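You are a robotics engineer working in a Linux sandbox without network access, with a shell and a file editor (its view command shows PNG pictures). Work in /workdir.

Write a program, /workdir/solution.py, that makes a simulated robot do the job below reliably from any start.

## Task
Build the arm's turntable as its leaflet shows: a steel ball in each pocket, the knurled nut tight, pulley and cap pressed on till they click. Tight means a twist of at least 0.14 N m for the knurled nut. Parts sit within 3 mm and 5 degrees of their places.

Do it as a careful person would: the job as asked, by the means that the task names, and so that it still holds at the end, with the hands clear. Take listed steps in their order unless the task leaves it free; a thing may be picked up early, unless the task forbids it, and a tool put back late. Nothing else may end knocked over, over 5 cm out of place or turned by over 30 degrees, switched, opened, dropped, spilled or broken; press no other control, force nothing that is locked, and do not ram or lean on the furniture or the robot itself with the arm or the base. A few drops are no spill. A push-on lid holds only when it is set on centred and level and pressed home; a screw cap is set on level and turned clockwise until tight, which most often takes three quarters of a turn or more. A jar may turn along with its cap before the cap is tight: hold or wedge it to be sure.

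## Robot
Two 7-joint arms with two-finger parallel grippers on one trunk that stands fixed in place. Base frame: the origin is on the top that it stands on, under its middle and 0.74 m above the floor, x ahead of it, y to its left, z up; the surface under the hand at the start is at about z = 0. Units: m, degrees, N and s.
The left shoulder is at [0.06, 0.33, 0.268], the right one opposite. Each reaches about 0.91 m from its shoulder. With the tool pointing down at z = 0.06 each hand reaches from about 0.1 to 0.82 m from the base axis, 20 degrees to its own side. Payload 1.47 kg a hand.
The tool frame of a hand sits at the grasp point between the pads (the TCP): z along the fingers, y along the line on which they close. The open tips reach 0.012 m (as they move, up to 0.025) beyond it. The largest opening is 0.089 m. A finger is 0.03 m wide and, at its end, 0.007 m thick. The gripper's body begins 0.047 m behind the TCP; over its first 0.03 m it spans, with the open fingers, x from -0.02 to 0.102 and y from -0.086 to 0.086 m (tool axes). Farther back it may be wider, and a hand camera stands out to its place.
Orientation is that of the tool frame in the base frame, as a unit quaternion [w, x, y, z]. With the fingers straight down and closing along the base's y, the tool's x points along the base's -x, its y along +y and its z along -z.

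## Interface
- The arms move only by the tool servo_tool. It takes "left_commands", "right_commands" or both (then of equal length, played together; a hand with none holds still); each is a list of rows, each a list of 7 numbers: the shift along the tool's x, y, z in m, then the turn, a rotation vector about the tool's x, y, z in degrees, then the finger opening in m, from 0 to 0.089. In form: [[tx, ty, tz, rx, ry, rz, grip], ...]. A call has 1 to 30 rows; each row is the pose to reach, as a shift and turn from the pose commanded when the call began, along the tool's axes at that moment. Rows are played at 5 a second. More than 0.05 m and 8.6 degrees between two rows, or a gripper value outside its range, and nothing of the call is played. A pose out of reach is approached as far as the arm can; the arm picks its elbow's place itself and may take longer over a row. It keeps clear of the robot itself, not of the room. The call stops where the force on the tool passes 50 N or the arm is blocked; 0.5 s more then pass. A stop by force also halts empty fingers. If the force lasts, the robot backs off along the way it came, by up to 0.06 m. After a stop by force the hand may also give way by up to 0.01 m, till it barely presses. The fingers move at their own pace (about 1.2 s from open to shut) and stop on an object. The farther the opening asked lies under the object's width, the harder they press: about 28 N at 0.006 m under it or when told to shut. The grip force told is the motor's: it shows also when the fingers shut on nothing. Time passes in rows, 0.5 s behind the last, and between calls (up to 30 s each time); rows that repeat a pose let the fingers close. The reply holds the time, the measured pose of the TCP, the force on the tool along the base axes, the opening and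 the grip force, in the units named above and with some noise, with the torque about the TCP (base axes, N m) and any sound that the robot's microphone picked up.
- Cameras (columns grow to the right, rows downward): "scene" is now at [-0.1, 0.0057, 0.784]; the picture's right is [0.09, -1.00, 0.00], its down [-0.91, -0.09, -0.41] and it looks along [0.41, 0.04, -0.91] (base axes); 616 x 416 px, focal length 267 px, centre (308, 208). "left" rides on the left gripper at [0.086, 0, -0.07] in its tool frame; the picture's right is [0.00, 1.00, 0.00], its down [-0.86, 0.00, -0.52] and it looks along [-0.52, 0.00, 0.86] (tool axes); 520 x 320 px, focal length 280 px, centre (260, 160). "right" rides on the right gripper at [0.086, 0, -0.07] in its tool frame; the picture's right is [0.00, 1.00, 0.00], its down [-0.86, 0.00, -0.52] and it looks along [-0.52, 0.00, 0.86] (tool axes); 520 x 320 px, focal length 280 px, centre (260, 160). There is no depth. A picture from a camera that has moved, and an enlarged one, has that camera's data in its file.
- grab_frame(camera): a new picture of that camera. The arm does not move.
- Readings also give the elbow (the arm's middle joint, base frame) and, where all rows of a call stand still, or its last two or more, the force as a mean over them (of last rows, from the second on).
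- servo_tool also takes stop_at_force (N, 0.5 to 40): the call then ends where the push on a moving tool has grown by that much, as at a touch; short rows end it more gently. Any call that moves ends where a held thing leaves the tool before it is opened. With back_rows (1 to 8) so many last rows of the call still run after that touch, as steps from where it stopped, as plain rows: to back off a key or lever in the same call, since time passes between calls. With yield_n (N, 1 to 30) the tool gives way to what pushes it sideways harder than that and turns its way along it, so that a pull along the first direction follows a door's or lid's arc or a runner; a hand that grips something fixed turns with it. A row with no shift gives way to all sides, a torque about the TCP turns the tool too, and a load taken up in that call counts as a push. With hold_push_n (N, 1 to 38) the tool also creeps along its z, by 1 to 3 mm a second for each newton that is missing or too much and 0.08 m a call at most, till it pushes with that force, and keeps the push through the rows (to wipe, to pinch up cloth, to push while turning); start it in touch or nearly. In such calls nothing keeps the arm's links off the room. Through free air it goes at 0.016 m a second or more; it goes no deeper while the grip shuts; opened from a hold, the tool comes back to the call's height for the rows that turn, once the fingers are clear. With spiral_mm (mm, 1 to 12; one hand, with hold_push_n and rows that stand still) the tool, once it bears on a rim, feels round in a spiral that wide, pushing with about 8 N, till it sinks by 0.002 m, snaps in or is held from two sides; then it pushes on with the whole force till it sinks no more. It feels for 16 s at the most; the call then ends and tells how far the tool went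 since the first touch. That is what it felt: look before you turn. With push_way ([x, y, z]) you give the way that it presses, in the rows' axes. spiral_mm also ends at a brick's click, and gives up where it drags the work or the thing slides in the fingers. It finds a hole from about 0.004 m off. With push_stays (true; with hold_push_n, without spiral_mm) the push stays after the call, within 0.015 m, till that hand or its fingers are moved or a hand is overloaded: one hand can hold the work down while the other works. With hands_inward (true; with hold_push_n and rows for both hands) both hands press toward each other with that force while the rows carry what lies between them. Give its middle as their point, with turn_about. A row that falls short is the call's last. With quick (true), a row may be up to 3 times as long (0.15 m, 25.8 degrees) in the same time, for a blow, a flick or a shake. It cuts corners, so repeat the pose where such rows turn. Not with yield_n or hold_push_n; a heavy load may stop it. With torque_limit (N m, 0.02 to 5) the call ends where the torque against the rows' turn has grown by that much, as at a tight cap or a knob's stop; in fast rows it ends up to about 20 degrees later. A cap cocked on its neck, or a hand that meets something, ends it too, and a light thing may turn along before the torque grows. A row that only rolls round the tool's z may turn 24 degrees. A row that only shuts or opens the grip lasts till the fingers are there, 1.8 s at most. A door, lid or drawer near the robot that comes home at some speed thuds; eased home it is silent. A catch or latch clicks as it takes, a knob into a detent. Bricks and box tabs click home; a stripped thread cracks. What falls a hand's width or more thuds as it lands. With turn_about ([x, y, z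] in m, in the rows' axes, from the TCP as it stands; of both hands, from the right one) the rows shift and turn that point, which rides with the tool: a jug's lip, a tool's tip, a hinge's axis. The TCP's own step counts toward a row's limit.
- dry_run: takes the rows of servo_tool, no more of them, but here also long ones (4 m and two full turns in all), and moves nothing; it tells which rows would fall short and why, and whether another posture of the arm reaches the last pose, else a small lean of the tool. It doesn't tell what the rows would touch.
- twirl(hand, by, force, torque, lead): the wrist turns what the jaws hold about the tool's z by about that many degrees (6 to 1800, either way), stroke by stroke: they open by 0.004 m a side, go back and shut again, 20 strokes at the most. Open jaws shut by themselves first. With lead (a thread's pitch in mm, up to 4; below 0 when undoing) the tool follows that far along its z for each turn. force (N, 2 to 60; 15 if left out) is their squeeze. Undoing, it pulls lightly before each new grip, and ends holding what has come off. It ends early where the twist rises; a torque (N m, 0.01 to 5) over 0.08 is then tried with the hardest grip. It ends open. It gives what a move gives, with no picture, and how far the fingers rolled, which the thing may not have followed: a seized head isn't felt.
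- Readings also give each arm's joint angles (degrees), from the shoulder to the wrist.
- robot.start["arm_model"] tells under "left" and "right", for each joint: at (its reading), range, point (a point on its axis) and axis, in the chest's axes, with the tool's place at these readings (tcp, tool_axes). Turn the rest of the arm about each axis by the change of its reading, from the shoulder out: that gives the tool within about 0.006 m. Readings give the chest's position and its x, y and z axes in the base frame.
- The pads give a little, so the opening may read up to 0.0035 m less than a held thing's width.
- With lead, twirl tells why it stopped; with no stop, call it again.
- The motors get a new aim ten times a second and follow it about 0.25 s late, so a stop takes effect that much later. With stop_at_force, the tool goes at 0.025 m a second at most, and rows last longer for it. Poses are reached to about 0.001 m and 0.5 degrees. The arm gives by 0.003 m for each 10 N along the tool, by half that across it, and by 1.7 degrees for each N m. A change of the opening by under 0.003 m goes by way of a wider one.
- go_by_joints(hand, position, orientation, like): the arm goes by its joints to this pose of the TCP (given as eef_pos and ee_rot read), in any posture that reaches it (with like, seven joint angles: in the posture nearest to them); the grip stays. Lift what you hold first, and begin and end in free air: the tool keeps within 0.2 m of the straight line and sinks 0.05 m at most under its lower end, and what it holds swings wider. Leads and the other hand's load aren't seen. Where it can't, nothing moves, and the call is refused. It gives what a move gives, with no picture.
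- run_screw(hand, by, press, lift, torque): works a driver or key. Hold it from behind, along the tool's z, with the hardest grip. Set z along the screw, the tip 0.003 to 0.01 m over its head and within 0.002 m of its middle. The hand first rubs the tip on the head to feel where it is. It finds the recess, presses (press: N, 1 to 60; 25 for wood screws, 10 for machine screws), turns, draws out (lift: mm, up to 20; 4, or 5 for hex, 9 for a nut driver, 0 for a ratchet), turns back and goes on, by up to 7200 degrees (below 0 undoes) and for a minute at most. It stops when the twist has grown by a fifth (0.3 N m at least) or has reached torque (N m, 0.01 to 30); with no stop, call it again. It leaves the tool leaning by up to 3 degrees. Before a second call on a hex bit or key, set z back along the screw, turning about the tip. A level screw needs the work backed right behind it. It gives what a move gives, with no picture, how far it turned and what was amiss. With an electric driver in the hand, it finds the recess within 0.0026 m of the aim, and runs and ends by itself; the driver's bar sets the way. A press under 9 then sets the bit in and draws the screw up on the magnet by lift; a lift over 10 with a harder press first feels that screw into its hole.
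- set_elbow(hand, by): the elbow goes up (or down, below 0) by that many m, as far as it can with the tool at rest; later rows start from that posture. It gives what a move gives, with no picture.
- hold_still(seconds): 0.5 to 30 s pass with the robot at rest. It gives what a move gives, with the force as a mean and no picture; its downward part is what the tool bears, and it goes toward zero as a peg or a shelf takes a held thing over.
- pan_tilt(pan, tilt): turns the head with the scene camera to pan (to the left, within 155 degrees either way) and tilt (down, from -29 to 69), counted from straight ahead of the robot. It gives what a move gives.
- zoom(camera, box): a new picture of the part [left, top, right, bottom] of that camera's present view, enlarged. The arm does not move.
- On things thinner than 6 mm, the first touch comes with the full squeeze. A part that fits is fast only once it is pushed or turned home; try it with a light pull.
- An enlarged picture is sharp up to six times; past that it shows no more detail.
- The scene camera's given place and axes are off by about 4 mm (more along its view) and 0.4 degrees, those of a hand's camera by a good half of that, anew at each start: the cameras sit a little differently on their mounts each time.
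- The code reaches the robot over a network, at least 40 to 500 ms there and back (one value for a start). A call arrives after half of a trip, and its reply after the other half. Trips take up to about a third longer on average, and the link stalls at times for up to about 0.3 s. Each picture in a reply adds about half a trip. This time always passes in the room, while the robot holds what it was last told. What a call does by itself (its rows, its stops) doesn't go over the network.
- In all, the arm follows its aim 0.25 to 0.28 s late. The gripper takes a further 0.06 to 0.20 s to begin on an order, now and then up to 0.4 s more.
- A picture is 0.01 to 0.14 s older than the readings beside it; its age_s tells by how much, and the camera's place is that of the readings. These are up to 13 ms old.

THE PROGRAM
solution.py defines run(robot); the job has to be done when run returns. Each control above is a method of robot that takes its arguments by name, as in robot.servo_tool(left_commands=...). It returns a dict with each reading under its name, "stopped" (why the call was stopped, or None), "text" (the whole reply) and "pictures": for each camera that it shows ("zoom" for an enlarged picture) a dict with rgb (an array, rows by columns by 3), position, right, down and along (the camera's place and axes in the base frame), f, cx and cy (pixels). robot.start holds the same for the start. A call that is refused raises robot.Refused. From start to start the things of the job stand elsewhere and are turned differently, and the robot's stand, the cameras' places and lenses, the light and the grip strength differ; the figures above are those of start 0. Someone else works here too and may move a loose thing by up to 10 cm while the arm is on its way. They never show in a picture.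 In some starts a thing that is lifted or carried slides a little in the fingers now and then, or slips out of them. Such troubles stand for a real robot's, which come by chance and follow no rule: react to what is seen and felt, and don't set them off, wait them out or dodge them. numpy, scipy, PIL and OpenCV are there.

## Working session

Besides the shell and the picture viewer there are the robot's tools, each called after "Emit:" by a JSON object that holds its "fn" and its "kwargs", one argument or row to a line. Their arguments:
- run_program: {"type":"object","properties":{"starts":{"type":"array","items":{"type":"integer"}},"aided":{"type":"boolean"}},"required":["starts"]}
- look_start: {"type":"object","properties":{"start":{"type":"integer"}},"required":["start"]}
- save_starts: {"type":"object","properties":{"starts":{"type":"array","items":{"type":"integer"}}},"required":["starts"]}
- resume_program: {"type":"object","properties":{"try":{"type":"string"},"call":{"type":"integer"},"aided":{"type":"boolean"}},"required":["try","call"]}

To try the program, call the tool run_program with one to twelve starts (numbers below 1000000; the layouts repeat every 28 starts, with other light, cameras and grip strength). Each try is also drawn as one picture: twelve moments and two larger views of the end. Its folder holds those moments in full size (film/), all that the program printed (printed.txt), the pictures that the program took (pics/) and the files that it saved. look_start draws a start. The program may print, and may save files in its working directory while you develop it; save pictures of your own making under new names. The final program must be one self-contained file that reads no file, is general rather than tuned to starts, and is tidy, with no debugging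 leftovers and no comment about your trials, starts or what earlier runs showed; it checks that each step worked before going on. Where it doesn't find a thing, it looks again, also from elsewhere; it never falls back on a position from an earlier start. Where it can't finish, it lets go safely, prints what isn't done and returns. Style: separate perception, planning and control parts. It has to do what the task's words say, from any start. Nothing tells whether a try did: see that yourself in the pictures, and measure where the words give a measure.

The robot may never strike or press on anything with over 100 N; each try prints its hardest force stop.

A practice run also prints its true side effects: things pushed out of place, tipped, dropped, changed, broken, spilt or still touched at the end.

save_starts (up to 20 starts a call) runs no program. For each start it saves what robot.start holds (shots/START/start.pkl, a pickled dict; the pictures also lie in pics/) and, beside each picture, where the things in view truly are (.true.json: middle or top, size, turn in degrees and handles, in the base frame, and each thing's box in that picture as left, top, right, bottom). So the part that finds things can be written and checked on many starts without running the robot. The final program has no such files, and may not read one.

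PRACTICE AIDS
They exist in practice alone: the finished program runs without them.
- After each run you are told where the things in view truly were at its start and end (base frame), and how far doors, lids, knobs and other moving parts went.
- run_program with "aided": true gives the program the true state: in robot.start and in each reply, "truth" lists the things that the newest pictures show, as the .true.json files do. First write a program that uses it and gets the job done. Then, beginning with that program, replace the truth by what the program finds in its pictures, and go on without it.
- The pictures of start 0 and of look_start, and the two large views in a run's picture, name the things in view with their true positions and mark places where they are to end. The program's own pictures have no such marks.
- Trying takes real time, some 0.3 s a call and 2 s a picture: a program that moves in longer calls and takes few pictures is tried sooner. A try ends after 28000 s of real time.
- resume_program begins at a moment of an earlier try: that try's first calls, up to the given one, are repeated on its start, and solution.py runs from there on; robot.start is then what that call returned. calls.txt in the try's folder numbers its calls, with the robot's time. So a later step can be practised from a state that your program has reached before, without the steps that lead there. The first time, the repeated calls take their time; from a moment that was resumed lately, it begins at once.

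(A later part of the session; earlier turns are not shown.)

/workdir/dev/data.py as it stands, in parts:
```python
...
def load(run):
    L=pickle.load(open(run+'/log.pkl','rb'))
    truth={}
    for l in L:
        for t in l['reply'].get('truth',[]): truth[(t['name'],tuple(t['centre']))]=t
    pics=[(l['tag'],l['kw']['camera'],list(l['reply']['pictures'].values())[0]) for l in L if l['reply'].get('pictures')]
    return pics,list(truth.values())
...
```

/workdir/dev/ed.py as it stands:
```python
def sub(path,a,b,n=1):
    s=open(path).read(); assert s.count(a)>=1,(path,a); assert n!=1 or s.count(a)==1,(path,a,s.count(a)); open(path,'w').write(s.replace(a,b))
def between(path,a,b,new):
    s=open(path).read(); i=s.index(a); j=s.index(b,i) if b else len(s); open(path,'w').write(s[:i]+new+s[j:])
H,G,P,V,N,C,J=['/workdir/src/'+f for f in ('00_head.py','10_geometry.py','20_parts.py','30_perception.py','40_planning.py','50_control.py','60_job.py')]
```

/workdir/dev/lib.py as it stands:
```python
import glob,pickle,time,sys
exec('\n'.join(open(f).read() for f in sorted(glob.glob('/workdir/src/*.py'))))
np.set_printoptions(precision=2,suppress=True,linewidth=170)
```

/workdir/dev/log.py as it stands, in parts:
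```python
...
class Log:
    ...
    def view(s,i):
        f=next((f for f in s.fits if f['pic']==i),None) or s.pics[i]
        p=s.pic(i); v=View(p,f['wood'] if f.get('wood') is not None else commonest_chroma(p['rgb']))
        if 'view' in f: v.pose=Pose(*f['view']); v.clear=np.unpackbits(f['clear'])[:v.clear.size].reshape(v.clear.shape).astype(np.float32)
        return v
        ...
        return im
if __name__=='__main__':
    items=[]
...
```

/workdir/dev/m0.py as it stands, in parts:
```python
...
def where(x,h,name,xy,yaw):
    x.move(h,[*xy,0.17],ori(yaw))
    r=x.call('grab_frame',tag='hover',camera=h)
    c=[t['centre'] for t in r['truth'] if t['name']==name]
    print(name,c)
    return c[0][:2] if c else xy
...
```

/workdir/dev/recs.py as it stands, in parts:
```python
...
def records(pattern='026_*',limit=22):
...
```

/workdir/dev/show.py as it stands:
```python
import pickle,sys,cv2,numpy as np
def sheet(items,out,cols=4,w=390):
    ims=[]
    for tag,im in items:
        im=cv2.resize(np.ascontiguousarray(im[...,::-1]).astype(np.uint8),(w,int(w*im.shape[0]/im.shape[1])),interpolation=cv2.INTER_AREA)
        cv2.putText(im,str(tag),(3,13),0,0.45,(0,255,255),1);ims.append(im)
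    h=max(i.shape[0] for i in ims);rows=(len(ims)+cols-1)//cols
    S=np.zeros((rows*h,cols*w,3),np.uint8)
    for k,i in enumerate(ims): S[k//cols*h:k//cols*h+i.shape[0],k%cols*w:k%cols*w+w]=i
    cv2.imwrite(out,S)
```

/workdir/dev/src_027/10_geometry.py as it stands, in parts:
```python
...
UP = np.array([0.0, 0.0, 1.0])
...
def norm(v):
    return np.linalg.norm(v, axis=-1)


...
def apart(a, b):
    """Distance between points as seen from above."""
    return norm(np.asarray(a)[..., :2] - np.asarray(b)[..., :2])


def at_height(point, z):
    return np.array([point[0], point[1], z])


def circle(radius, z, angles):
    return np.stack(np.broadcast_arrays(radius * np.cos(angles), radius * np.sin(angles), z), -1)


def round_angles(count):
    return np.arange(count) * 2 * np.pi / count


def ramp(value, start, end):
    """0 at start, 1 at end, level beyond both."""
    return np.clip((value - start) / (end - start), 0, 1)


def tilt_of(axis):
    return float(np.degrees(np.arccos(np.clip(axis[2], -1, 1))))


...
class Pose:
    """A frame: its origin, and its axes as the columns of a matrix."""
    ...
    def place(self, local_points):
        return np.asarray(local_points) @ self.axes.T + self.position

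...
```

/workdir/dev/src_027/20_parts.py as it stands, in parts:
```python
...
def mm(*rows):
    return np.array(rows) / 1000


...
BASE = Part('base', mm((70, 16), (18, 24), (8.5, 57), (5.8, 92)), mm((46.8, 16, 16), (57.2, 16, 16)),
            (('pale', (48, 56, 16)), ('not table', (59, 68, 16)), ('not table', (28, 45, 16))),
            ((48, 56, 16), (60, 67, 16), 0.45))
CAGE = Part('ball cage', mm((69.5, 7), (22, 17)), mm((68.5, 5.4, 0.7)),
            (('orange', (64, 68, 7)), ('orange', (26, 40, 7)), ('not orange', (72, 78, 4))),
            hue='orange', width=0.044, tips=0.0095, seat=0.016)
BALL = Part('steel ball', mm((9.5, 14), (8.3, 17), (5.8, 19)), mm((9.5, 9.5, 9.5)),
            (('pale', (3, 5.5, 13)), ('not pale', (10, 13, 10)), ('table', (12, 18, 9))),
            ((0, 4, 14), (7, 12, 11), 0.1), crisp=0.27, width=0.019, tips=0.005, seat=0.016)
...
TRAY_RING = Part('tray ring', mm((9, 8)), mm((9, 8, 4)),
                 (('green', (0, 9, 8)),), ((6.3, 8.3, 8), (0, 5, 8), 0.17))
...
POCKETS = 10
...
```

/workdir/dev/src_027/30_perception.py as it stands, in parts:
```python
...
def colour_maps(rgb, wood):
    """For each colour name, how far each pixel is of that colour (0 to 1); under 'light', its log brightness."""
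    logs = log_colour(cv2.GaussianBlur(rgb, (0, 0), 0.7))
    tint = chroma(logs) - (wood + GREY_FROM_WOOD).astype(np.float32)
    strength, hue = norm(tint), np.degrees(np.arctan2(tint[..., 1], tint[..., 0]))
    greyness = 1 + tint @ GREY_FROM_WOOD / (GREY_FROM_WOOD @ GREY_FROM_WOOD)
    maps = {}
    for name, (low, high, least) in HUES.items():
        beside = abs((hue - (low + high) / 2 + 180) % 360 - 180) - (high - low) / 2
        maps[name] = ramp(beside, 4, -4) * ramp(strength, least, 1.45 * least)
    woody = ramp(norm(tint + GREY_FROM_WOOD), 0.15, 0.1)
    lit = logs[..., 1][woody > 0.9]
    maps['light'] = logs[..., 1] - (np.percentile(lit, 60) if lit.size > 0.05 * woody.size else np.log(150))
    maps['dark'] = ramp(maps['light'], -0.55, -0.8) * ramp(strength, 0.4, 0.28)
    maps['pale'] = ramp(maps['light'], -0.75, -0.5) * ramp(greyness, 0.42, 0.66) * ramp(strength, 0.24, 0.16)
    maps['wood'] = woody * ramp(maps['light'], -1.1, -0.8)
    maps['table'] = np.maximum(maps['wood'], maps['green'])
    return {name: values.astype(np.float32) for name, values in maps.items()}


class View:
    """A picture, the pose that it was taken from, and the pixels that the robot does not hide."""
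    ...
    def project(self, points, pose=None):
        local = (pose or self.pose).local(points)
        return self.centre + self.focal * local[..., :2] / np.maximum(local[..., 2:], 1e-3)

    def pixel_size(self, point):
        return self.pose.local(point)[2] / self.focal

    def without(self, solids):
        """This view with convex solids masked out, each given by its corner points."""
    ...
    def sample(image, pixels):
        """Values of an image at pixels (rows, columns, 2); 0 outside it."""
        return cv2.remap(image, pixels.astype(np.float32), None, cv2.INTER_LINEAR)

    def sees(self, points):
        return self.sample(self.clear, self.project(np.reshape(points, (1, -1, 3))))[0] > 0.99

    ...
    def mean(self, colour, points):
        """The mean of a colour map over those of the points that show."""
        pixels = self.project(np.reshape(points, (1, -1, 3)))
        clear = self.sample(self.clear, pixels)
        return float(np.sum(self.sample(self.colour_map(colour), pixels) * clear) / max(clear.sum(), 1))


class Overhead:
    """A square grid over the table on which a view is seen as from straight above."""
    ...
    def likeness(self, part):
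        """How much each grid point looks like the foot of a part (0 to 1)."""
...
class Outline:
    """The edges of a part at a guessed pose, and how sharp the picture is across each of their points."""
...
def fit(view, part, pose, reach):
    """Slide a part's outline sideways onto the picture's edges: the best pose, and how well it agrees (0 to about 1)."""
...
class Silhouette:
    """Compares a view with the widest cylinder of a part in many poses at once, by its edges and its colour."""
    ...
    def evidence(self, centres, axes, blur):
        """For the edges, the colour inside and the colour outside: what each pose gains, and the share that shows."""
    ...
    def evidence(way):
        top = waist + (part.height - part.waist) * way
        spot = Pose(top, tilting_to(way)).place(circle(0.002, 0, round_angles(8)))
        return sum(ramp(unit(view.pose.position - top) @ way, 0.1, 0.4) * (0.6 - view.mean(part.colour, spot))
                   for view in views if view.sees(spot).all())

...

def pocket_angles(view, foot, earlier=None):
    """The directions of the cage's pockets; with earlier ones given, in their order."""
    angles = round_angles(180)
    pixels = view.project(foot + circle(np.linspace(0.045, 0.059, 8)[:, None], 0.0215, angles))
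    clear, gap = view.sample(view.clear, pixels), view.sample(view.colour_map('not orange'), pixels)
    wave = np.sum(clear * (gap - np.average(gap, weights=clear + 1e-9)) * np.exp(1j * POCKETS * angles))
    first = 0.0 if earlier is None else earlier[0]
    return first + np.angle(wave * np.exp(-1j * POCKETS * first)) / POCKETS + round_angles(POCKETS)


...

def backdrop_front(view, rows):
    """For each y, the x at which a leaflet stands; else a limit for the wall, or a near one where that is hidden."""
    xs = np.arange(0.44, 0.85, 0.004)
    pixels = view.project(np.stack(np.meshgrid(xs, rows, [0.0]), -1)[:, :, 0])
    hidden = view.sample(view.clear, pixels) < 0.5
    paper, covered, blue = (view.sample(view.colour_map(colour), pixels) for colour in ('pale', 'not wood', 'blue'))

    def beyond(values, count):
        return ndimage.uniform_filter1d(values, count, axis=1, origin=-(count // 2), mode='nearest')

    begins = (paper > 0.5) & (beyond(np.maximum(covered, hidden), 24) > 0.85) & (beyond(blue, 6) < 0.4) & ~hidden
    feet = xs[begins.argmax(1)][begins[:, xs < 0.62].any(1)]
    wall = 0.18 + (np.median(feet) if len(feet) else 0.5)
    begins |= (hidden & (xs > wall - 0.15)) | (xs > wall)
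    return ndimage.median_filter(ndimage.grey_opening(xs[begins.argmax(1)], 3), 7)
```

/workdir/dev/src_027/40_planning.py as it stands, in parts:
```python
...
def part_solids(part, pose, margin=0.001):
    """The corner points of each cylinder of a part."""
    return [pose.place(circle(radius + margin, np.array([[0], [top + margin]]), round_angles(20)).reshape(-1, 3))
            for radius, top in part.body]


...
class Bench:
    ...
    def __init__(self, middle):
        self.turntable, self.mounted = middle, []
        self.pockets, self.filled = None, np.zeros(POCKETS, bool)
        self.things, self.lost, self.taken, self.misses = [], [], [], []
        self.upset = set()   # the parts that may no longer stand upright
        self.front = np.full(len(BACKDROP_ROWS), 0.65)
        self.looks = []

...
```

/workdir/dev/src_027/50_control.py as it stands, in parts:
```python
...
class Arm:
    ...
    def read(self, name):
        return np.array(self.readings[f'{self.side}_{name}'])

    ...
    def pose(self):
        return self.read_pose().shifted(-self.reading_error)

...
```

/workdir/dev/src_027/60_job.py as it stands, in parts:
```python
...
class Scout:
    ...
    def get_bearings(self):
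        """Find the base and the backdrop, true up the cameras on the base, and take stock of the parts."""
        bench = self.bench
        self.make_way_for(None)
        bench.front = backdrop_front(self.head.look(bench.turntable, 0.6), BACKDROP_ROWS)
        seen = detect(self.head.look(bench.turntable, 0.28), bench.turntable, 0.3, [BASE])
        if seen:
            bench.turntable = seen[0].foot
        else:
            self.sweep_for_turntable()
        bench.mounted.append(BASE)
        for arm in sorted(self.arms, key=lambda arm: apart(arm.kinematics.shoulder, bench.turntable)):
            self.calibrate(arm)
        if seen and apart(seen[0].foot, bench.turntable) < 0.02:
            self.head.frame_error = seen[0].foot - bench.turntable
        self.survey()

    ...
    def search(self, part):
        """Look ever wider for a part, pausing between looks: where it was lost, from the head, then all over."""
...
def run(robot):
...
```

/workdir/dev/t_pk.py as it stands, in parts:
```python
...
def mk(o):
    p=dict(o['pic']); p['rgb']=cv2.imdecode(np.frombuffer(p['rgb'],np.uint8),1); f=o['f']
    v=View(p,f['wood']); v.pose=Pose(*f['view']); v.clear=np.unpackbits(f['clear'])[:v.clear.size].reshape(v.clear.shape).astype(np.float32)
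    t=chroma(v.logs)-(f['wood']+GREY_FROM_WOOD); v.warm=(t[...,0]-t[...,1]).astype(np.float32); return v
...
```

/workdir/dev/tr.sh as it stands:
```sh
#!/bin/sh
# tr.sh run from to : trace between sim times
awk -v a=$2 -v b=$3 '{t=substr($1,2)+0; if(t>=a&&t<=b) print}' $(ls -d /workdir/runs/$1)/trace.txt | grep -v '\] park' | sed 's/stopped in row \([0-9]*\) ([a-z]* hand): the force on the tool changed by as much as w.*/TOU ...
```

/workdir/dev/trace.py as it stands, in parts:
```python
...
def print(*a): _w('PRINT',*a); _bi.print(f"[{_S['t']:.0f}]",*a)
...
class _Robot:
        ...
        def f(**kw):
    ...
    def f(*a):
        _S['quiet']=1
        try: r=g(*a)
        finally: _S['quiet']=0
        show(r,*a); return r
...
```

```bash
cd /workdir; cat > dev/t_pk2.py <<'EOF'
from t_pk import *
def ang(view,foot,earlier,filled,z):
    offsets=round_angles(18)/POCKETS-np.pi/POCKETS
    pts=circle(np.linspace(0.045,0.059,8)[:,None,None],np.where(filled,z,0.0215)[:,None],earlier[:,None]+offsets)
    pixels=view.project(foot+pts.reshape(-1,len(offsets),3))
    clear, warm = view.sample(view.clear, pixels), view.sample(view.warm, pixels)
    gap = ramp(warm / np.percentile(warm[clear>0.5],70), 0.6, 0.3)
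    wave = np.sum(clear * (gap - np.average(gap, weights=clear + 1e-9)) * np.exp(1j * POCKETS * offsets))
    return earlier+np.angle(wave)/POCKETS
def feats(view,pocket):
    middle = pocket + BALL.radius * UP
    facing = Outline.facing(middle, view.pose.position, BALL.radius)
    face = facing.place(circle(np.array([[0.002], [0.0045], [0.007]]), BALL.radius, round_angles(16)))
    ring=pocket + circle(0.0135, CAGE.body[0, 1], round_angles(24))
    view.colours['warm']=view.warm
    return view.sees(face).mean(), view.mean('light', face)-view.mean('light', ring), view.mean('not orange', face), view.mean('warm',face)/view.mean('warm',ring)
R=[];F=[]
for o in D:
    v=mk(o); foot=at_height(o['f']['pose'][0],0); y=np.radians(o['cage']['yaw']); A=y+round_angles(10)
    P=foot+circle(0.052,0.016,A); known=np.array([any(apart(b,p)<0.006 for b in o['balls']) for p in P])
    v2=v.without(part_solids(BASE,Pose(foot),0.001)[2:])
    ft=np.array([feats(v2,p) for p in P]); filled=known|((ft[:,1]>0.15)&(ft[:,2]>0.5)&(ft[:,0]>0.8))
    F+=[(k,*f,o['n'],o['run'],o['i'],j) for j,(k,f) in enumerate(zip(known,ft)) if f[0]>0.8]
    R.append([np.degrees(ang(v2,foot,A,filled,z)[0]-y) for z in (0.0215,0.026,0.028,0.03,0.032)])
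print(np.percentile(R,[0,1,5,50,95,99,100],axis=0))
pickle.dump(F,open('/tmp/pkF.pkl','wb'))
X=np.array([f[:6] for f in F],float); k=X[:,0]>0
print(k.sum(),(~k).sum()); print(np.percentile(X[k][:,2:5],[0,0.3,1,5,50,95,99,100],axis=0)); e=~k&(X[:,5]<16); print(e.sum(),np.percentile(X[e][:,2:5],[0,1,5,50,95,99,99.7,100],axis=0))
EOF
python3 dev/t_pk2.py
```

```text
Traceback (most recent call last):
  File "/workdir/dev/t_pk2.py", line 22, in <module>
    ft=np.array([feats(v2,p) for p in P]); filled=known|((ft[:,1]>0.15)&(ft[:,2]>0.5)&(ft[:,0]>0.8))
                 ~~~~~^^^^^^
  File "/workdir/dev/t_pk2.py", line 16, in feats
    return view.sees(face).mean(), view.mean('light', face)-view.mean('light', ring), view.mean('not orange', face), view.mean('warm',face)/view.mean('warm',ring)
                                                                                                                     ~~~~~~~~~~~~~~~~~~~~~~^~~~~~~~~~~~~~~~~~~~~~~
ZeroDivisionError: float division by zero
```

```bash
cd /workdir; sed -i "s|/view.mean('warm',ring)|/(1e-6+view.mean('warm',ring))|" dev/t_pk2.py; python3 dev/t_pk2.py
```

```text
[[-3.22 -2.1  -2.02 -1.97 -1.91]
 [-2.67 -1.31 -1.07 -1.27 -1.49]
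 [-1.98 -0.97 -0.81 -0.91 -1.19]
 [-0.12 -0.08 -0.04 -0.02 -0.02]
 [ 1.7   1.03  0.88  0.98  1.26]
 [ 2.71  1.4   1.28  1.28  1.6 ]
 [ 3.5   1.96  1.59  2.08  2.51]]
1675 1477
[[-0.08  0.76 -0.06]
 [-0.02  0.79  0.01]
 [ 0.04  0.8   0.04]
 [ 0.21  0.84  0.07]
 [ 0.62  0.91  0.16]
 [ 0.97  1.    0.37]
 [ 1.04  1.    0.52]
 [ 1.16  1.    0.65]]
37 [[-0.86  0.71  0.09]
 [-0.85  0.71  0.1 ]
 [-0.83  0.72  0.17]
 [-0.6   0.87  0.31]
 [-0.28  0.95  0.54]
 [-0.18  1.    0.56]
 [-0.17  1.    0.57]
 [-0.16  1.    0.57]]
```

```bash
cd /workdir; cat > dev/t_pk3.py <<'EOF'
from t_pk import *
F=pickle.load(open('/tmp/pkF.pkl','rb')); by={(o['run'],o['i']):o for o in D}
print(np.histogram([f[2] for f in F if not f[0]],np.arange(-0.5,0.5,0.05))[0]); print(np.histogram([f[2] for f in F if f[0]],np.arange(-0.5,0.5,0.05))[0])
A=sorted([f for f in F if not f[0] and -0.08<f[2]<0.3],key=lambda f:f[2]); print(len(A)); A=A[::max(1,len(A)//60)]
items=[]
for f in A:
    o=by[f[6],f[7]]; v=mk(o); foot=at_height(o['f']['pose'][0],0); p=foot+circle(0.052,0.025,np.radians(o['cage']['yaw'])+round_angles(10))[f[8]]
    u=v.project(p); r=0.016/v.pixel_size(p); im=cv2.resize(cv2.getRectSubPix(v.rgb,(int(2*r),int(2*r)),tuple(map(float,u))),(100,100))
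    items.append((f'{f[2]:.2f} {f[4]:.2f}',im))
sheet(items,'m.png',cols=14,w=100)
EOF
python3 dev/t_pk3.py
```

```text
[143  89  80  63  63  45  35  18   5   1   0   0   0   0   0   0   0   0   0]
[ 0  0  0  0  0  0  0  0  2  7  9 17 16 26 45 44 53 76 84]
5
```

View /workdir/m.png

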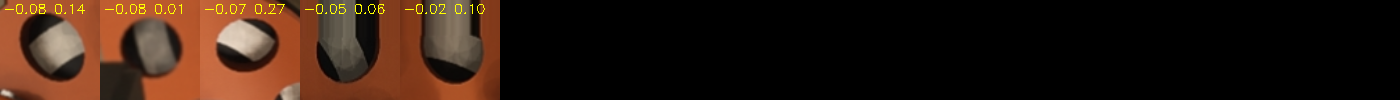

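```bash
cd /workdir; cat > dev/e_pk.py <<'EOF'
from ed import *
between(V,'def pocket_angles(','def backdrop_front(','''def pocket_angles(view, foot, earlier, filled):
    """The directions of the cage's pockets, each the nearest to an earlier one."""
    offsets = np.linspace(-np.pi, np.pi, 18, endpoint=False) / POCKETS
    heights = np.where(filled, 0.028, 0.0215)
    points = circle(np.linspace(0.045, 0.059, 8)[:, None, None], heights[:, None], earlier[:, None] + offsets)
    pixels = view.project(foot + points.reshape(-1, len(offsets), 3))
    clear, warmth = view.sample(view.clear, pixels) + 1e-9, view.sample(view.colours['warmth'], pixels)
    gap = ramp(warmth / np.percentile(warmth[clear >= clear.mean()], 70), 0.6, 0.3)
    wave = np.sum(clear * (gap - np.average(gap, weights=clear)) * np.exp(1j * POCKETS * offsets))
    return earlier + np.angle(wave) / POCKETS


def holds_ball(view, pocket):
    """Whether a pocket shows a ball, which is lighter than the cage round it; None where the view does not tell."""
    facing = Outline.facing(pocket + BALL.radius * UP, view.pose.position, BALL.radius)
    face = facing.place(circle(np.array([[0.002], [0.0045], [0.007]]), BALL.radius, round_angles(16)))
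    excess = view.mean('light', face) - view.mean('light', pocket + circle(0.0135, CAGE.body[0, 1], round_angles(24)))
    if view.sees(face).mean() < 0.8 or abs(excess) < 0.11:
        return None
    return excess > 0 and view.mean('not orange', face) > 0.5


''')
sub(V,"    maps['table'] = np.maximum(maps['wood'], maps['green'])\n","    maps['table'] = np.maximum(maps['wood'], maps['green'])\n    maps['warmth'] = tint[..., 0] - tint[..., 1]\n")
sub(V,"(0 to 1); under 'light', its log brightness.","(0 to 1); 'light' and 'warmth' are log ratios.")
sub(J,'''        bench = self.bench
        bench.pockets = pocket_angles(view, bench.turntable, bench.pockets)
''','''        bench = self.bench
        view = view.without(part_solids(BASE, Pose(bench.turntable))[2:])
        bench.pockets = pocket_angles(view, bench.turntable, bench.pockets, bench.filled)
''')
sub(N,"self.pockets, self.filled = None, np.zeros(POCKETS, bool)","self.pockets, self.filled = round_angles(POCKETS), np.zeros(POCKETS, bool)")
EOF
cd dev; python3 e_pk.py; cd ..; cat > dev/t_pk4.py <<'EOF'
from t_pk import *
rng=np.random.default_rng(0); R=[]; W=[]
for o in D:
    v=mk(o); foot=at_height(o['f']['pose'][0],0); y=np.radians(o['cage']['yaw']); A=y+round_angles(10)
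    P=foot+circle(0.052,0.016,A); known=np.array([any(apart(b,p)<0.006 for b in o['balls']) for p in P])
    v=v.without(part_solids(BASE,Pose(foot))[2:])
    a=pocket_angles(v,foot,A+np.radians(rng.uniform(-1,1)*(17 if not known.any() else 6)),known); R.append(np.degrees(a[0]-y))
    for k,p in zip(known,foot+circle(0.052,0.016,a)): W.append((bool(k),holds_ball(v,p)))
from collections import Counter
print(np.percentile(R,[0,1,5,50,95,99,100])); print(Counter(W))
EOF
python3 dev/t_pk4.py; dev/tr.sh 028_start94 949 1300 170 | grep -vE 'go_by| pic |detect|dry|servo' | head -24
```

```text
[-2.03 -1.02 -0.79 -0.03  0.91  1.27  1.58]
Counter({(True, True): 1646, (False, False): 1469, (False, None): 808, (True, None): 747})
[949s c548] DROP knurled nut 71 [([49,-75,11],0)]
[949s c548] PRINT knurled nut: DROP
[949s c548] clear_hands
[952s c551] look_round 
[954s c553] look_over knurled nut 
[970s c563]   RECOGNISE knurled nut 5 pics to 177 0.04 ([366,-482,11],'tilt',0,'score',1.07,'') TRUE ([365,-482,11],0)
[970s c563]   plan_grasp ('left',[366.3,-482,0],None)
[970s c563]   plan_grasp ('right',[366.3,-482,0],(120,0,0,[0,0,17.7],0.64,0.07))
[970s c563] grasp right knurled nut
[970s c563]   plan_grasp ('right',[366.3,-482,0],(120,0,0,[0,0,17.7],0.64,0.07))
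[986s c566]   fit knurled nut at [366.3,-481.8,0] shift [-1,2.2] support 0.5 err[1.3,0.2,0] z0 tilt0
[986s c566]   plan_grasp ('right',[366.3,-481.8,0],(150,0,0,[-8,0,17.7],11.8,1.03))
[990s c569]   fit knurled nut at [366.2,-481.8,0] shift [-0.1,-0.1] support 0.82 err[1.2,0.2,0] z0 tilt0
[997s c573]   fit knurled nut at [365.6,-482.7,0.1] shift [0.1,0.1] support 0.74 err[0.6,0.3,0.1] z0 tilt0
[997s c573]   inspect_grip ([-8.3,0.1,17.9],'was',[-8.2,-0,17.9])
[1000s c575] set_down right
[1000s c576]   plan_grasp ('left',[500,-432.4,0],None)
[1000s c576]   plan_grasp ('right',[500,-432.4,0],(285,0,0,[0,0,17.7],0.53,0))
[1016s c581] look_over knurled nut 
[1028s c593]   RECOGNISE knurled nut 5 pics to 186 0.04 ([374,-425,1],'tilt',52,'score',0.92,'stray') TRUE ([499,-433,11],0)
[1028s c593] put_right knurled nut
[1028s c593]   plan_grasp ('left',[382,-427,-5.5],None)
[1028s c593]   plan_grasp ('right',[382,-427,-5.5],None)
[1028s c593] PRINT knurled nut: it lies out of reach
```

```bash
cd /workdir; cat > dev/t_terms.py <<'EOF'
from recs import *
for L,idx,P,R,B,T in records(sys.argv[1],40):
    if not R['found']: continue
    f,a,s=R['found']
    if s<0.55: continue
    V=[L.view(i) for i in idx]; c=f+P.waist*a
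    g,sh=np.mean([Silhouette(v,P).evidence(c[None],a[None],0.0002)[...,0] for v in V],0); e=g/np.maximum(sh,0.4)
    ok='?' if T is None else 'T' if norm(f+P.height/2*a-T['centre'])<0.008 else 'F'
    if ok!='T' or s<1.0: print(L.run[-2:],idx[-1],P.name[-6:],ok,'tilt',round(tilt_of(a)),round(s,2),e,np.round((f+P.height/2*a-B.turntable)*1000))
EOF
python3 dev/t_terms.py '028_*' | awk '!s[$1 $3 $4 $6 $7]++'
```

```text
84 162 spacer T tilt 0 0.98 [0.84 0.82 0.  ] [ 223. -320.    6.]
85 73 pulley ? tilt 0 1.05 [0.86 0.87 0.  ] [114. -19.   7.]
85 149 ed nut ? tilt 0 1.18 [0.72 1.   0.29] [  21. -153.   11.]
85 165 er cap ? tilt 180 1.17 [0.77 0.99 0.  ] [ 106. -155.    6.]
85 171 er cap ? tilt 92 1.16 [0.73 0.99 0.  ] [132.  79.  11.]
85 177 er cap ? tilt 0 1.18 [0.81 1.   0.  ] [ 71. 153.   7.]
87 125 ed nut ? tilt 100 0.63 [0.38 0.62 0.25] [ 87. -72.  32.]
87 136 ed nut ? tilt 90 1.11 [0.78 0.94 0.16] [107. -80.  17.]
87 142 ed nut ? tilt 0 1.18 [0.82 1.   0.18] [167.  18.  11.]
87 158 er cap ? tilt 0 1.17 [0.84 0.99 0.  ] [118. -70.   7.]
89 155 washer T tilt 67 0.7 [0.76 0.56 0.  ] [25. 19. 55.]
89 160 washer T tilt 66 0.7 [0.83 0.6  0.  ] [25. 19. 55.]
89 171 washer F tilt 53 0.62 [0.37 0.69 0.28] [ 28. 371.  10.]
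89 179 washer F tilt 64 0.62 [0.37 0.69 0.25] [ 28. 373.  12.]
89 190 washer F tilt 53 0.6 [0.36 0.7  0.23] [ 29. 369.  15.]
89 195 washer T tilt 61 0.78 [0.76 0.64 0.  ] [26. 20. 55.]
89 200 washer T tilt 66 0.77 [0.84 0.65 0.  ] [25. 20. 55.]
89 211 washer F tilt 73 0.63 [0.38 0.77 0.23] [ 29. 369.  20.]
89 217 washer F tilt 58 0.66 [0.4  0.73 0.32] [ 28. 374.  15.]
89 223 washer F tilt 72 0.91 [0.65 0.77 0.1 ] [ 92. 528.   7.]
89 228 washer F tilt 70 0.9 [0.65 0.77 0.1 ] [ 92. 528.   6.]
89 233 washer F tilt 71 0.9 [0.65 0.76 0.1 ] [ 92. 528.   7.]
89 238 washer F tilt 70 0.91 [0.66 0.77 0.1 ] [ 91. 528.   7.]
92 119 ed nut ? tilt 32 1.1 [0.7  0.87 0.08] [ 37. -20.  58.]
92 124 ed nut ? tilt 33 1.16 [0.73 0.98 0.06] [ 37. -20.  59.]
92 141 er cap ? tilt 0 1.11 [0.87 0.95 0.  ] [ 39. -42.  50.]
94 125 spacer T tilt 0 0.92 [0.85 0.78 0.  ] [103. -61.   6.]
94 186 ed nut F tilt 52 0.92 [0.25 0.41 0.1 ] [ 58. -17.   1.]
94 192 ed nut F tilt 53 0.95 [0.26 0.41 0.09] [ 59. -16.   2.]
94 198 ed nut F tilt 55 0.88 [0.3  0.44 0.07] [61. -9.  3.]
94 204 ed nut F tilt 121 0.82 [0.3  0.48 0.09] [ 64. -23.  -2.]
94 210 ed nut F tilt 54 0.9 [0.26 0.41 0.06] [ 59. -18.   1.]
94 216 ed nut F tilt 76 0.89 [0.25 0.66 0.11] [ 19. -60.   1.]
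94 222 ed nut ? tilt 107 0.83 [0.3  0.64 0.09] [ 24. -64.  -2.]
94 234 ed nut F tilt 127 0.87 [0.24 0.42 0.07] [ 64. -15.  -5.]
97 113 ed nut ? tilt 0 1.16 [0.75 0.98 0.28] [ 72. -90.  11.]
97 129 er cap ? tilt 0 1.07 [0.84 0.9  0.07] [ 34. -54.  50.]
```

```bash
cd /workdir; dev/tr.sh 028_start85 720 850 190 | grep -vE 'go_by| pic |detect|dry' | head -48; echo; dev/tr.sh 028_start92 660 690 190 | grep -vE 'go_by| pic |detect|dry' | head -16
```

```text
[720s c399]   servo r 1  [335.9,39.8,95.7] [-120,-0] F [-0.4,-0.6,-0.2] o 26 0.1 
[721s c400]   servo r 4  [335.5,40.5,154.3] [-120,-0] F [0.4,-0.2,0.7] o 26 0.1 
[721s c401]   fit spacer at [335.1,39.4,67] shift [0,-0.7] support 0.7 err[-0.9,0.4,0] z0.067 tilt0
[721s c401]   plan_grasp ('left',[318.4,-220.8,4],(135,12,0,[10.7,0,23.8],15.78,1.47))
[721s c401]   plan_grasp ('right',[318.4,-220.8,4],(135,30,0,[10.8,0,24.7],14.23,1.12))
[721s c401] grasp right washer
[721s c401]   plan_grasp ('right',[318.4,-220.8,4],(135,30,0,[10.8,0,24.7],14.23,1.12))
[726s c403]   servo r 1  [359.8,-262,127.9] [135,30] F [-0.8,-0.9,-0.1] o 32 0 
[726s c404]   fit washer at [316.9,-219.1,4] shift [0,-0.8] support 0.69 err[-0.1,-0.1,0] z0.004 tilt0
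[726s c404]   plan_grasp ('right',[316.9,-219.1,4],(180,30,0,[10.8,0,24.7],5.59,0.65))
[730s c406]   servo r 4  [340.6,-219.1,67.3] [-180,30] F [-1.1,0.1,0.4] o 32 0.1 
[730s c407]   fit washer at [317,-218.7,4] shift [0.1,0.4] support 1.11 err[0,0.3,0] z0.004 tilt0
[730s c407]   triangulate [316.5,-218.7,3.6] err[-0.5,0.3,-0.4] z0.004 tilt0
[736s c409]   servo r 21 {'stop_at_force': 3} [320.1,-218.8,32.9] [-180,30] F [-0.8,-0.1,0] o 32 0 TOUCH row 21
[737s c410]   servo r 1  [322.7,-218.3,34.9] [-180,30] F [0.6,0.6,4.4] o 22.9 8.9 
[737s c411]   fit washer at [315.7,-217.9,3.9] shift [1.2,-0] support 1.08 err[-1.3,0.1,-0.1] z0.004 tilt0
[737s c411]   inspect_grip ([8.3,-0,28.9],'was',[9.4,0,28.3])
[739s c413]   servo r 9 {'stop_at_force': 12} [321.4,-219.2,39.2] [-180,30] F [-0.5,0.6,0] o 18.7 0.1 stopped in row 4 (right hand): the held thing left the tool; the commanded pose is now t
[739s c413] PRINT washer: it did not come up with the hand
[739s c413] clear_hands
[740s c414]   servo r 1  [321.3,-219.1,39.3] [-180,30] F [0.2,1.1,0.5] o 26 0 
[741s c416]   servo r 3  [345.6,-219.4,82.4] [-180,30] F [-0.2,-0.2,-0.6] o 26 0.2 
[741s c416] look_round 
[743s c418]   servo r 3  [345.3,-220.2,134.7] [-180,30] F [0.6,-0.1,0] o 26 0.1 
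[745s c420] look_over washer 
[756s c430]   RECOGNISE washer 5 pics to 111 0.04 ([314,-219,2],'tilt',0,'score',1.1,'') TRUE ([314,-219,6],0)
[756s c430]   plan_grasp ('left',[313.7,-218.6,0],(180,30,0,[10.8,0,24.7],6.24,0.72))
[756s c430]   plan_grasp ('right',[313.7,-218.6,0],(180,30,0,[10.8,0,24.7],6.19,0.72))
[756s c430] grasp right washer
[756s c430]   plan_grasp ('right',[313.7,-218.6,0],(180,30,0,[10.8,0,24.7],6.19,0.72))
[774s c432]   servo r 1  [371.9,-218.9,123.8] [180,30] F [-0.6,-0.2,0.3] o 32 0.1 
[774s c433]   fit washer at [313.9,-218.6,4] shift [1.2,0] support 0.66 err[-0.1,0.4,0] z0.004 tilt0
[774s c433]   plan_grasp ('right',[313.9,-218.6,4],(165,30,0,[10.8,0,24.7],5.57,0.64))
[776s c435]   servo r 2  [371.3,-219,135] [180,30] F [0.7,-0.1,0] o 32 0 
[779s c437]   servo r 4  [336.5,-224.6,68] [165,30] F [-0.2,-0.1,0.5] o 32 0 
[779s c438]   fit washer at [314.4,-218.6,4] shift [0.5,0] support 1.12 err[0.4,0.4,0] z0.004 tilt0
[779s c438]   triangulate [313.9,-218.6,3.8] err[-0.1,0.4,-0.2] z0.004 tilt0
[784s c440]   servo r 21 {'stop_at_force': 3} [320.2,-220.8,36.7] [165,30] F [-0.1,0.2,1.2] o 32 0 TOUCH row 19
[784s c440] PRINT washer: the fingers met something on the way down
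[784s c440] clear_hands
[785s c441]   servo r 1  [320.3,-220.8,36.6] [165,30] F [-0.1,-0.8,0.2] o 38.9 0 
[786s c443]   servo r 3  [343.6,-228,80.5] [165,30] F [-0.5,0.6,0.1] o 38.9 0.1 
[786s c443] look_over washer 
[788s c445]   servo r 3  [343.5,-228.9,134.3] [165,30] F [-0.6,0,0.7] o 38.9 0 
[798s c455]   RECOGNISE washer 5 pics to 118 0.04 ([314,-219,2],'tilt',0,'score',1.1,'') TRUE ([314,-219,6],0)
[798s c455]   plan_grasp ('left',[313.6,-218.7,0],(135,0,0,[8,0,23.1],16.25,1.76))
[798s c455]   plan_grasp ('right',[313.6,-218.7,0],(315,0,0,[-8,0,23.1],16.23,1.76))
[798s c455] grasp left washer

[664s c372]   servo r 1  [305.9,-190.3,135.2] [-150,21] F [-0.4,-0.4,-0.1] o 31.9 0.1 
[664s c373]   fit washer at [271.9,-210.6,4] shift [0.2,0.4] support 0.67 err[-0.1,0.4,0] z0.004 tilt5
[664s c373]   plan_grasp ('right',[271.9,-210.6,4],(180,30,0,[10.8,0,24.7],14.41,1.12))
[669s c375]   servo r 4  [294.6,-211.4,66.9] [-180,30] F [0.3,-0.7,0.1] o 31.9 0 
[669s c376]   fit washer at [270.5,-210.1,4] shift [-1.4,0.5] support 0.81 err[-1.5,0.9,0] z0.004 tilt5
[669s c376]   triangulate [272.8,-210.1,5.3] err[0.8,0.9,1.3] z0.004 tilt5
[674s c378]   servo r 20 {'stop_at_force': 3} [275.8,-210,32.9] [-180,30] F [-1.6,-0.7,-0.1] o 31.9 0.1 TOUCH row 20
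[676s c379]   servo r 1  [276.5,-210,33.8] [-180,30] F [0,-0.4,3.1] o 25.2 24.4 
[676s c380]   fit washer at [271.8,-208,5.2] shift [0.8,-1.3] support 0.73 err[-0.2,2,1.2] z0.004 tilt6
[676s c380]   inspect_grip ([9.4,-1.3,25.7],'was',[10.1,0,25.3])
[678s c382]   servo r 8 {'stop_at_force': 12} [276.2,-210.2,50.4] [-180,30] F [0,-0.2,-0.3] o 19.1 0.1 stopped in row 6 (right hand): the held thing left the tool; the commanded pose is now 
[678s c382] PRINT washer: it did not come up with the hand
[678s c382] clear_hands
[679s c383]   servo r 1  [276.3,-210.2,50.4] [-180,30] F [-0.2,-0.9,-0.4] o 26.1 0 
[680s c385]   servo r 3  [300.6,-210.4,94.5] [180,30] F [-0.2,-0.2,0.9] o 26.1 0 
[680s c385] look_round 
```

```bash
cd /workdir; cat > dev/wash.py <<'EOF'
import glob,re,sys
for r in sorted(glob.glob('runs/02[4789]_*/trace.txt')+glob.glob('runs/0[3-9]*/trace.txt')):
    if len(sys.argv)>1 and not re.search(sys.argv[1],r): continue
    L=open(r).read().split('\n'); out=[]
    for i,l in enumerate(L):
        if re.search(r'\] grasp \w+ washer',l):
            plan=fit=o=None; res='?'
            for m in L[i+1:i+60]:
                if 'plan_grasp' in m and o is None: plan=m
                if 'fit washer' in m and o is None: fit=m
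                if re.search(r'servo . 1 ',m) and fit and 'inspect' not in m and o is None and re.search(r'o (\S+) (\S+)',m) and float(re.search(r' o (\S+)',m)[1])<29: o=re.search(r'F (\[.*?\]) o (\S+) (\S+)',m)
                if 'PRINT' in m: res=m.split('washer:')[-1][:32]; break
                if re.search(r'\] (grasp|seat_part)',m): res='ok'; break
            p=re.search(r'\[[^\]]*, (\S+)\], \((\d+), (-?\d+), \d+, \[(\S+),.*\], (\S+), (\S+)\)',plan) if plan and 'None' not in plan else None
            z=re.search(r'z(\S+) tilt(\d+)',fit or '')
            if z and float(z[1])>0.002 and p: out.append(f"y{p[2]} p{p[3]} a{p[4]} c{p[6]} z{p[1]}/{z[1][-1]} t{z[2]} o{o and o[2]} Fz{o and o[1].split(',')[-1][:-1]}:{res}")
    if out: print(r[5:-10],' | '.join(out))
EOF
python3 dev/wash.py
```

```text
027_start57 y180 p21 a10.7 c0.38) z4.0/4 t0 o25.0 Fz 3.0:ok
027_start58 y90 p0 a0.0 c0.0) z4.0/4 t0 o26.0 Fz -1.1:ok
027_start60 y150 p0 a0.0 c0.1) z4.0/4 t4 o26.0 Fz 1.4:ok
027_start62 y165 p-21 a-10.7 c1.37) z4.0/4 t0 oNone FzNone: the fingers have no room round  | y120 p0 a0.0 c0.0) z4.0/4 t0 o25.4 Fz 2.5:ok
027_start63 y105 p21 a10.7 c1.07) z4.0/4 t0 o25.4 Fz -0.2: the right arm was stopped in ro | y165 p30 a10.8 c0.7) z4.0/4 t0 o25.2 Fz -0.3:ok
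027_start65 y90 p-21 a-10.7 c0.91) z4.0/4 t0 o25.9 Fz 0.3: the right arm was stopped in ro
027_start66 y180 p30 a10.8 c0.46) z4.0/4 t5 o26.0 Fz 0.5:ok
027_start67 y0 p-21 a-10.7 c0.68) z4.0/8 t0 o25.9 Fz 1.5:ok
028_start84 y240 p12 a10.7 c0.19) z7.6/4 t12 o25.4 Fz 2.4:ok
028_start85 y180 p30 a10.8 c0.65) z4.0/4 t0 o22.9 Fz 4.4: it did not come up with the han | y165 p30 a10.8 c0.64) z4.0/4 t0 oNone FzNone: the fingers met something on th | y180 p21 a10.7 c0.33) z4.0/4 t0 o25.2 Fz 2.6:ok
028_start87 y195 p12 a10.7 c0.19) z4.0/4 t0 o25.9 Fz 0.9:ok
028_start89 y165 p-12 a-10.7 c1.6) z0.0/4 t0 oNone FzNone: the fingers have no room round  | y165 p30 a10.8 c1.65) z0.0/4 t0 oNone FzNone: the fingers have no room round  | y165 p0 a-8.0 c1.92) z0.0/4 t0 oNone FzNone: the fingers have no room round  | y165 p0 a-8.0 c1.57) z0.0/4 t0 oNone FzNone: the fingers met something on th | y165 p30 a10.8 c0.65) z4.0/4 t0 o25.5 Fz -0.2:ok
028_start92 y180 p30 a10.8 c1.12) z4.0/4 t5 o25.2 Fz 3.1: it did not come up with the han | y165 p12 a10.7 c0.0) z4.0/4 t4 o25.3 Fz 2.1:ok
028_start94 y105 p21 a10.7 c0.58) z4.0/4 t5 o25.5 Fz 2.7:ok
028_start96 y135 p0 a0.0 c0.39) z4.0/4 t4 o25.5 Fz 0.5:ok | y315 p0 a0.0 c0.43) z0.0/3 t0 oNone FzNone:ok
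028_start97 y180 p21 a10.7 c1.35) z4.0/4 t4 oNone FzNone: the fingers have no room round  | y150 p30 a10.8 c0.73) z4.0/4 t4 o25.2 Fz 2.8:ok
```

```bash
cd /workdir; for a in "028_start89 850 865" "028_start92 662 700" "028_start97 675 720" "027_start62 730 765" ; do echo $a; dev/tr.sh $a 420 | grep -E ' pic |detect|plan_grasp' | grep -vE "pic.*" -A0 | head -8;  dev/tr.sh $a 420 | grep -E ' pic ' | awk '{printf "%s ",$4}'; echo; done
```

```text
028_start89 850 865
[852s c415]   plan_grasp ('left',[268.7,-177.9,4],(165,21,0,[10.7,0,24.3],13.34,1.09))
[852s c415]   plan_grasp ('right',[268.7,-177.9,4],(165,21,0,[10.7,0,24.3],13.11,1.09))
[852s c415]   plan_grasp ('right',[268.7,-177.9,4],(165,21,0,[10.7,0,24.3],13.11,1.09))
--
[859s c418]   detect [('ring',291,-238,0.99),('ring',250,-238,0.98),('ring',305,-238,0.93),('ring',304,-200,0.93),('ring',304,-159,0.92),('ring',261,-203,0.9),('ring',248,-199,0.63)]
[859s c418]   plan_grasp ('right',[270.1,-180.3,4],(165,21,0,[10.7,0,24.3],13.1,1.09))
--
[862s c420]   plan_grasp ('right',[265.2,-178.7,0],(165,-12,0,[-10.7,0,23.8],18.18,1.6))
108 109 110 
028_start92 662 700
[664s c373]   detect [('washer',269,-213,0.99),('ring',249,-237,0.99),('ring',333,-195,0.99),('ring',291,-237,0.99),('ring',333,-237,0.99),('ring',292,-194,0.99),('ring',249,-195,0.99),('ring',291,-153,0.98),('ring',249,-153,0.97),('ring',263,-154,0.95),('ring',262,-233,0.94),('ring',263,-194,0.94),('ring',304,-233,0.93),('ring',289,-216,0.87)]
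[664s c373]   plan_grasp ('right',[271.9,-210.6,4],(180,30,0,[10.8,0,24.7],14.41,1.12))
--
[684s c389]   detect [('washer',270,-202,1),('ring',376,-152,1),('ring',334,-152,0.99),('ring',292,-194,0.98),('ring',249,-236,0.98),('ring',249,-194,0.98),('ring',334,-236,0.98),('ring',291,-236,0.97),('ring',333,-194,0.97),('ring',291,-152,0.96),('ring',249,-151,0.96),('ring',279,-189,0.6)]
--
[694s c399]   plan_grasp ('left',[270.2,-202.6,0],(210,0,0,[-8,0,23.1],14.2,1.56))
[694s c399]   plan_grasp ('right',[270.2,-202.6,0],(210,0,0,[-8,0,23.1],14.91,1.56))
[694s c399]   plan_grasp ('right',[270.2,-202.6,0],(210,0,0,[-8,0,23.1],14.91,1.56))
90 91 92 93 94 95 96 97 98 
028_start97 675 720
[675s c356]   plan_grasp ('left',[355,-227.9,4],(150,-21,0,[-10.7,0,24.3],6.18,0.87))
[675s c356]   plan_grasp ('right',[355,-227.9,4],(150,30,0,[10.8,0,24.7],6.14,0.65))
[680s c357]   plan_grasp ('left',[355,-227.9,4],(150,-21,0,[-10.7,0,24.3],6.18,0.87))
--
[688s c361]   detect [('washer',356,-228,1),('ring',334,-195,1),('ring',333,-237,0.99),('ring',386,-241,0.92),('ring',303,-200,0.92),('ring',373,-227,0.9),('ring',303,-239,0.89),('ring',367,-241,0.89),('ring',346,-242,0.88)]
[688s c361]   plan_grasp ('left',[355.8,-227.6,4],(180,21,0,[10.7,0,24.3],15.16,1.35))
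[691s c364]   plan_grasp ('left',[355.8,-227.6,4],(180,21,0,[10.7,0,24.3],15.16,1.35))
[691s c364]   plan_grasp ('right',[355.8,-227.6,4],(180,30,0,[10.8,0,24.7],15.11,1.25))
91 92 93 94 95 96 
027_start62 730 765
[736s c389]   plan_grasp ('left',[379,-188.6,4],(150,-12,0,[-10.7,0,23.8],3.28,0))
[736s c389]   plan_grasp ('right',[379,-188.6,4],(150,0,0,[-8,0,23.1],3.21,0.41))
[736s c389]   plan_grasp ('right',[379,-188.6,4],(150,0,0,[-8,0,23.1],3.21,0.41))
--
[741s c392]   detect [('washer',376,-188,0.99),('ring',375,-154,1),('ring',333,-154,1),('ring',333,-238,0.98),('ring',333,-196,0.98),('ring',385,-240,0.94),('ring',387,-203,0.85),('ring',388,-176,0.7),('ring',364,-179,0.65),('ring',361,-193,0.65)]
[741s c392]   plan_grasp ('right',[377.1,-188.7,4],(165,-21,0,[-10.7,0,24.3],16.33,1.37))
[745s c395]   plan_grasp ('left',[377.1,-188.7,4],(180,-21,0,[-10.7,0,24.3],15.33,1.35))
[745s c395]   plan_grasp ('right',[377.1,-188.7,4],(165,-21,0,[-10.7,0,24.3],16.33,1.37))
100 101 102 103 
```

```bash
cd /workdir; python3 dev/log.py 3 028_start89: 108 109 028_start92: 90 028_start97: 91 027_start62: 100 101
```

```text
(no output)
```

View /workdir/m.png

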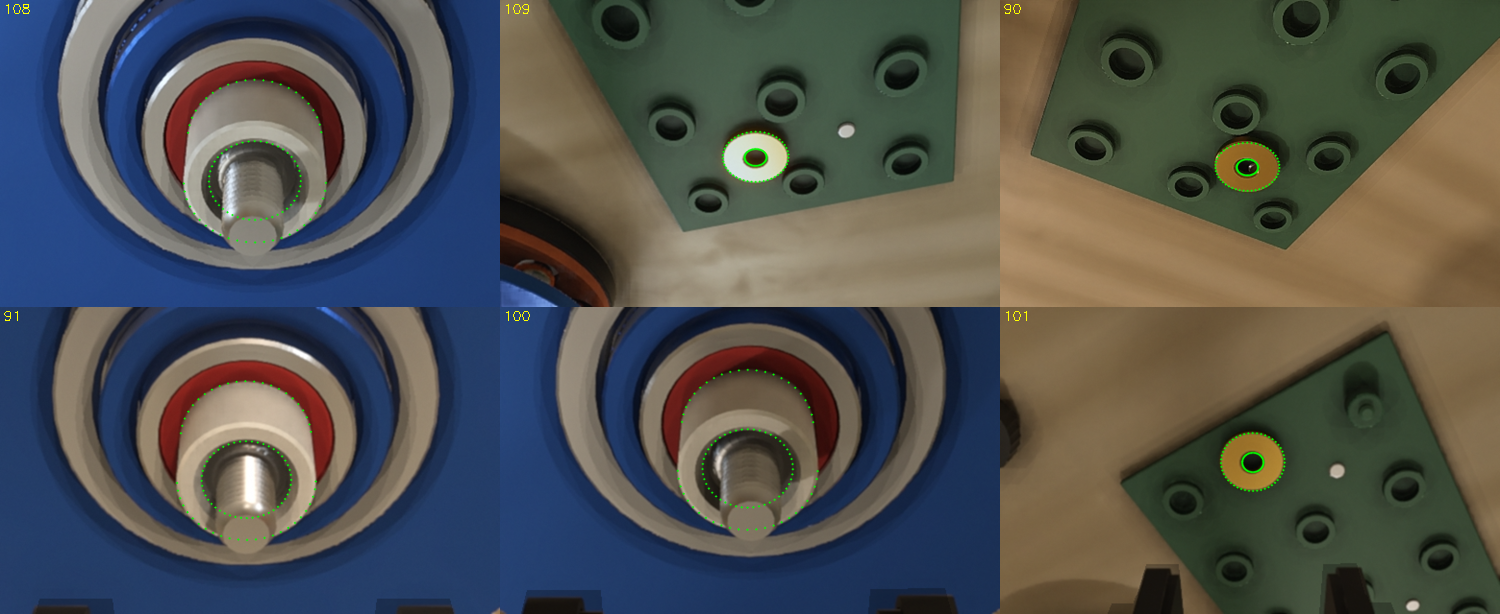

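```bash
cd /workdir; cat > dev/rg_data.py <<'EOF'
from log import *
out=[]
for r in sorted(glob.glob('/workdir/runs/02[4578]_*/log.pkl')):
    L=Log(r.split('/')[-2]); n=0
    for i,p in enumerate(L.pics):
        if 'centre' in p and p['cam']!='scene' and p['half'] in (0.065,0.15):
            v=L.view(i); c=p['centre']
            if v.mean('green',c+circle(np.array([[0.02],[0.035]]),0.004,round_angles(24)))>0.12 or (abs(c[0]-0.31)<0.07 and min(abs(c[1]+0.195),abs(c[1]+0.595))<0.05):
                f=next((f for f in L.fits if f['pic']==i),None) or p
                out.append(dict(run=L.run[-11:],i=i,pic=p['pic'],f=f,centre=c,half=p['half'],truth=p['truth']))
print(len(out)); pickle.dump(out,open('/tmp/rg.pkl','wb'))
EOF
python3 dev/rg_data.py; cat > dev/t_rg.py <<'EOF'
from log import *
D=pickle.load(open('/tmp/rg.pkl','rb'))
def mk(o):
    p=dict(o['pic']); p['rgb']=cv2.imdecode(np.frombuffer(p['rgb'],np.uint8),1); f=o['f']
    v=View(p,f['wood']); v.pose=Pose(*f['view']); v.clear=np.unpackbits(f['clear'])[:v.clear.size].reshape(v.clear.shape).astype(np.float32); return v
def grid(o):
    lay=int(o['run'].split('start')[1])%28; off=(-0.05,0.05) if lay==0 else (0,-0.4) if lay in(10,11) else (0,0)
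    return np.array([(x+off[0],y+off[1],0) for x in (0.2495,0.2915,0.3335,0.3755) for y in (-0.153,-0.195,-0.237) if (x,y)!=(0.3755,-0.195)])
RING=replace(TRAY_RING,edges=mm((9,8,4),(6,8,8)))
if __name__=='__main__':
    R=[]
    for o in D:
        v=mk(o); G=grid(o); ov=Overhead(v,at_height(o['centre'],0),o['half']); sc=ov.likeness(TRAY_RING); sm=cv2.GaussianBlur(sc,(0,0),1)
        for i,j in np.argwhere((sm>=ndimage.maximum_filter(sm,2*int(0.005/ov.step)+1))&(sc>0.3)):
            p=ov.points[i,j]; pose,s=fit(v,RING,Pose(p),0.003); R.append((apart(G,pose.position).min()*1000,sc[i,j],s,o['half']))
    R=np.array(R); pickle.dump(R,open('/tmp/rgR.pkl','wb'))
    for h in (0.065,0.15):
      for nm,k in (('true',R[:,0]<3),('false',R[:,0]>5),('mid',(R[:,0]>=3)&(R[:,0]<=5))):
        k=k&(R[:,3]==h); print(h,nm,k.sum()); k.sum() and print(np.percentile(R[k,1:3],[0,2,10,50,90,98,100],axis=0).T)
EOF
python3 dev/t_rg.py
```

```text
100
0.065 true 376
[[0.3  0.44 0.76 0.99 1.   1.   1.  ]
 [0.05 0.15 0.46 0.66 0.8  0.89 0.98]]
0.065 false 847
[[0.3  0.31 0.36 0.79 0.94 0.95 0.97]
 [0.01 0.04 0.06 0.1  0.16 0.23 0.28]]
0.065 mid 23
[[0.47 0.53 0.63 0.92 0.95 0.96 0.97]
 [0.01 0.03 0.07 0.16 0.22 0.24 0.25]]
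0.15 true 262
[[0.31 0.94 0.95 0.97 0.98 1.   1.  ]
 [0.12 0.29 0.34 0.45 0.55 0.58 0.61]]
0.15 false 308
[[ 0.3   0.31  0.34  0.53  0.9   0.92  0.92]
 [-0.03  0.02  0.07  0.15  0.24  0.29  0.43]]
0.15 mid 31
[[0.31 0.31 0.32 0.95 0.97 0.98 0.99]
 [0.11 0.12 0.21 0.32 0.37 0.4  0.41]]
```

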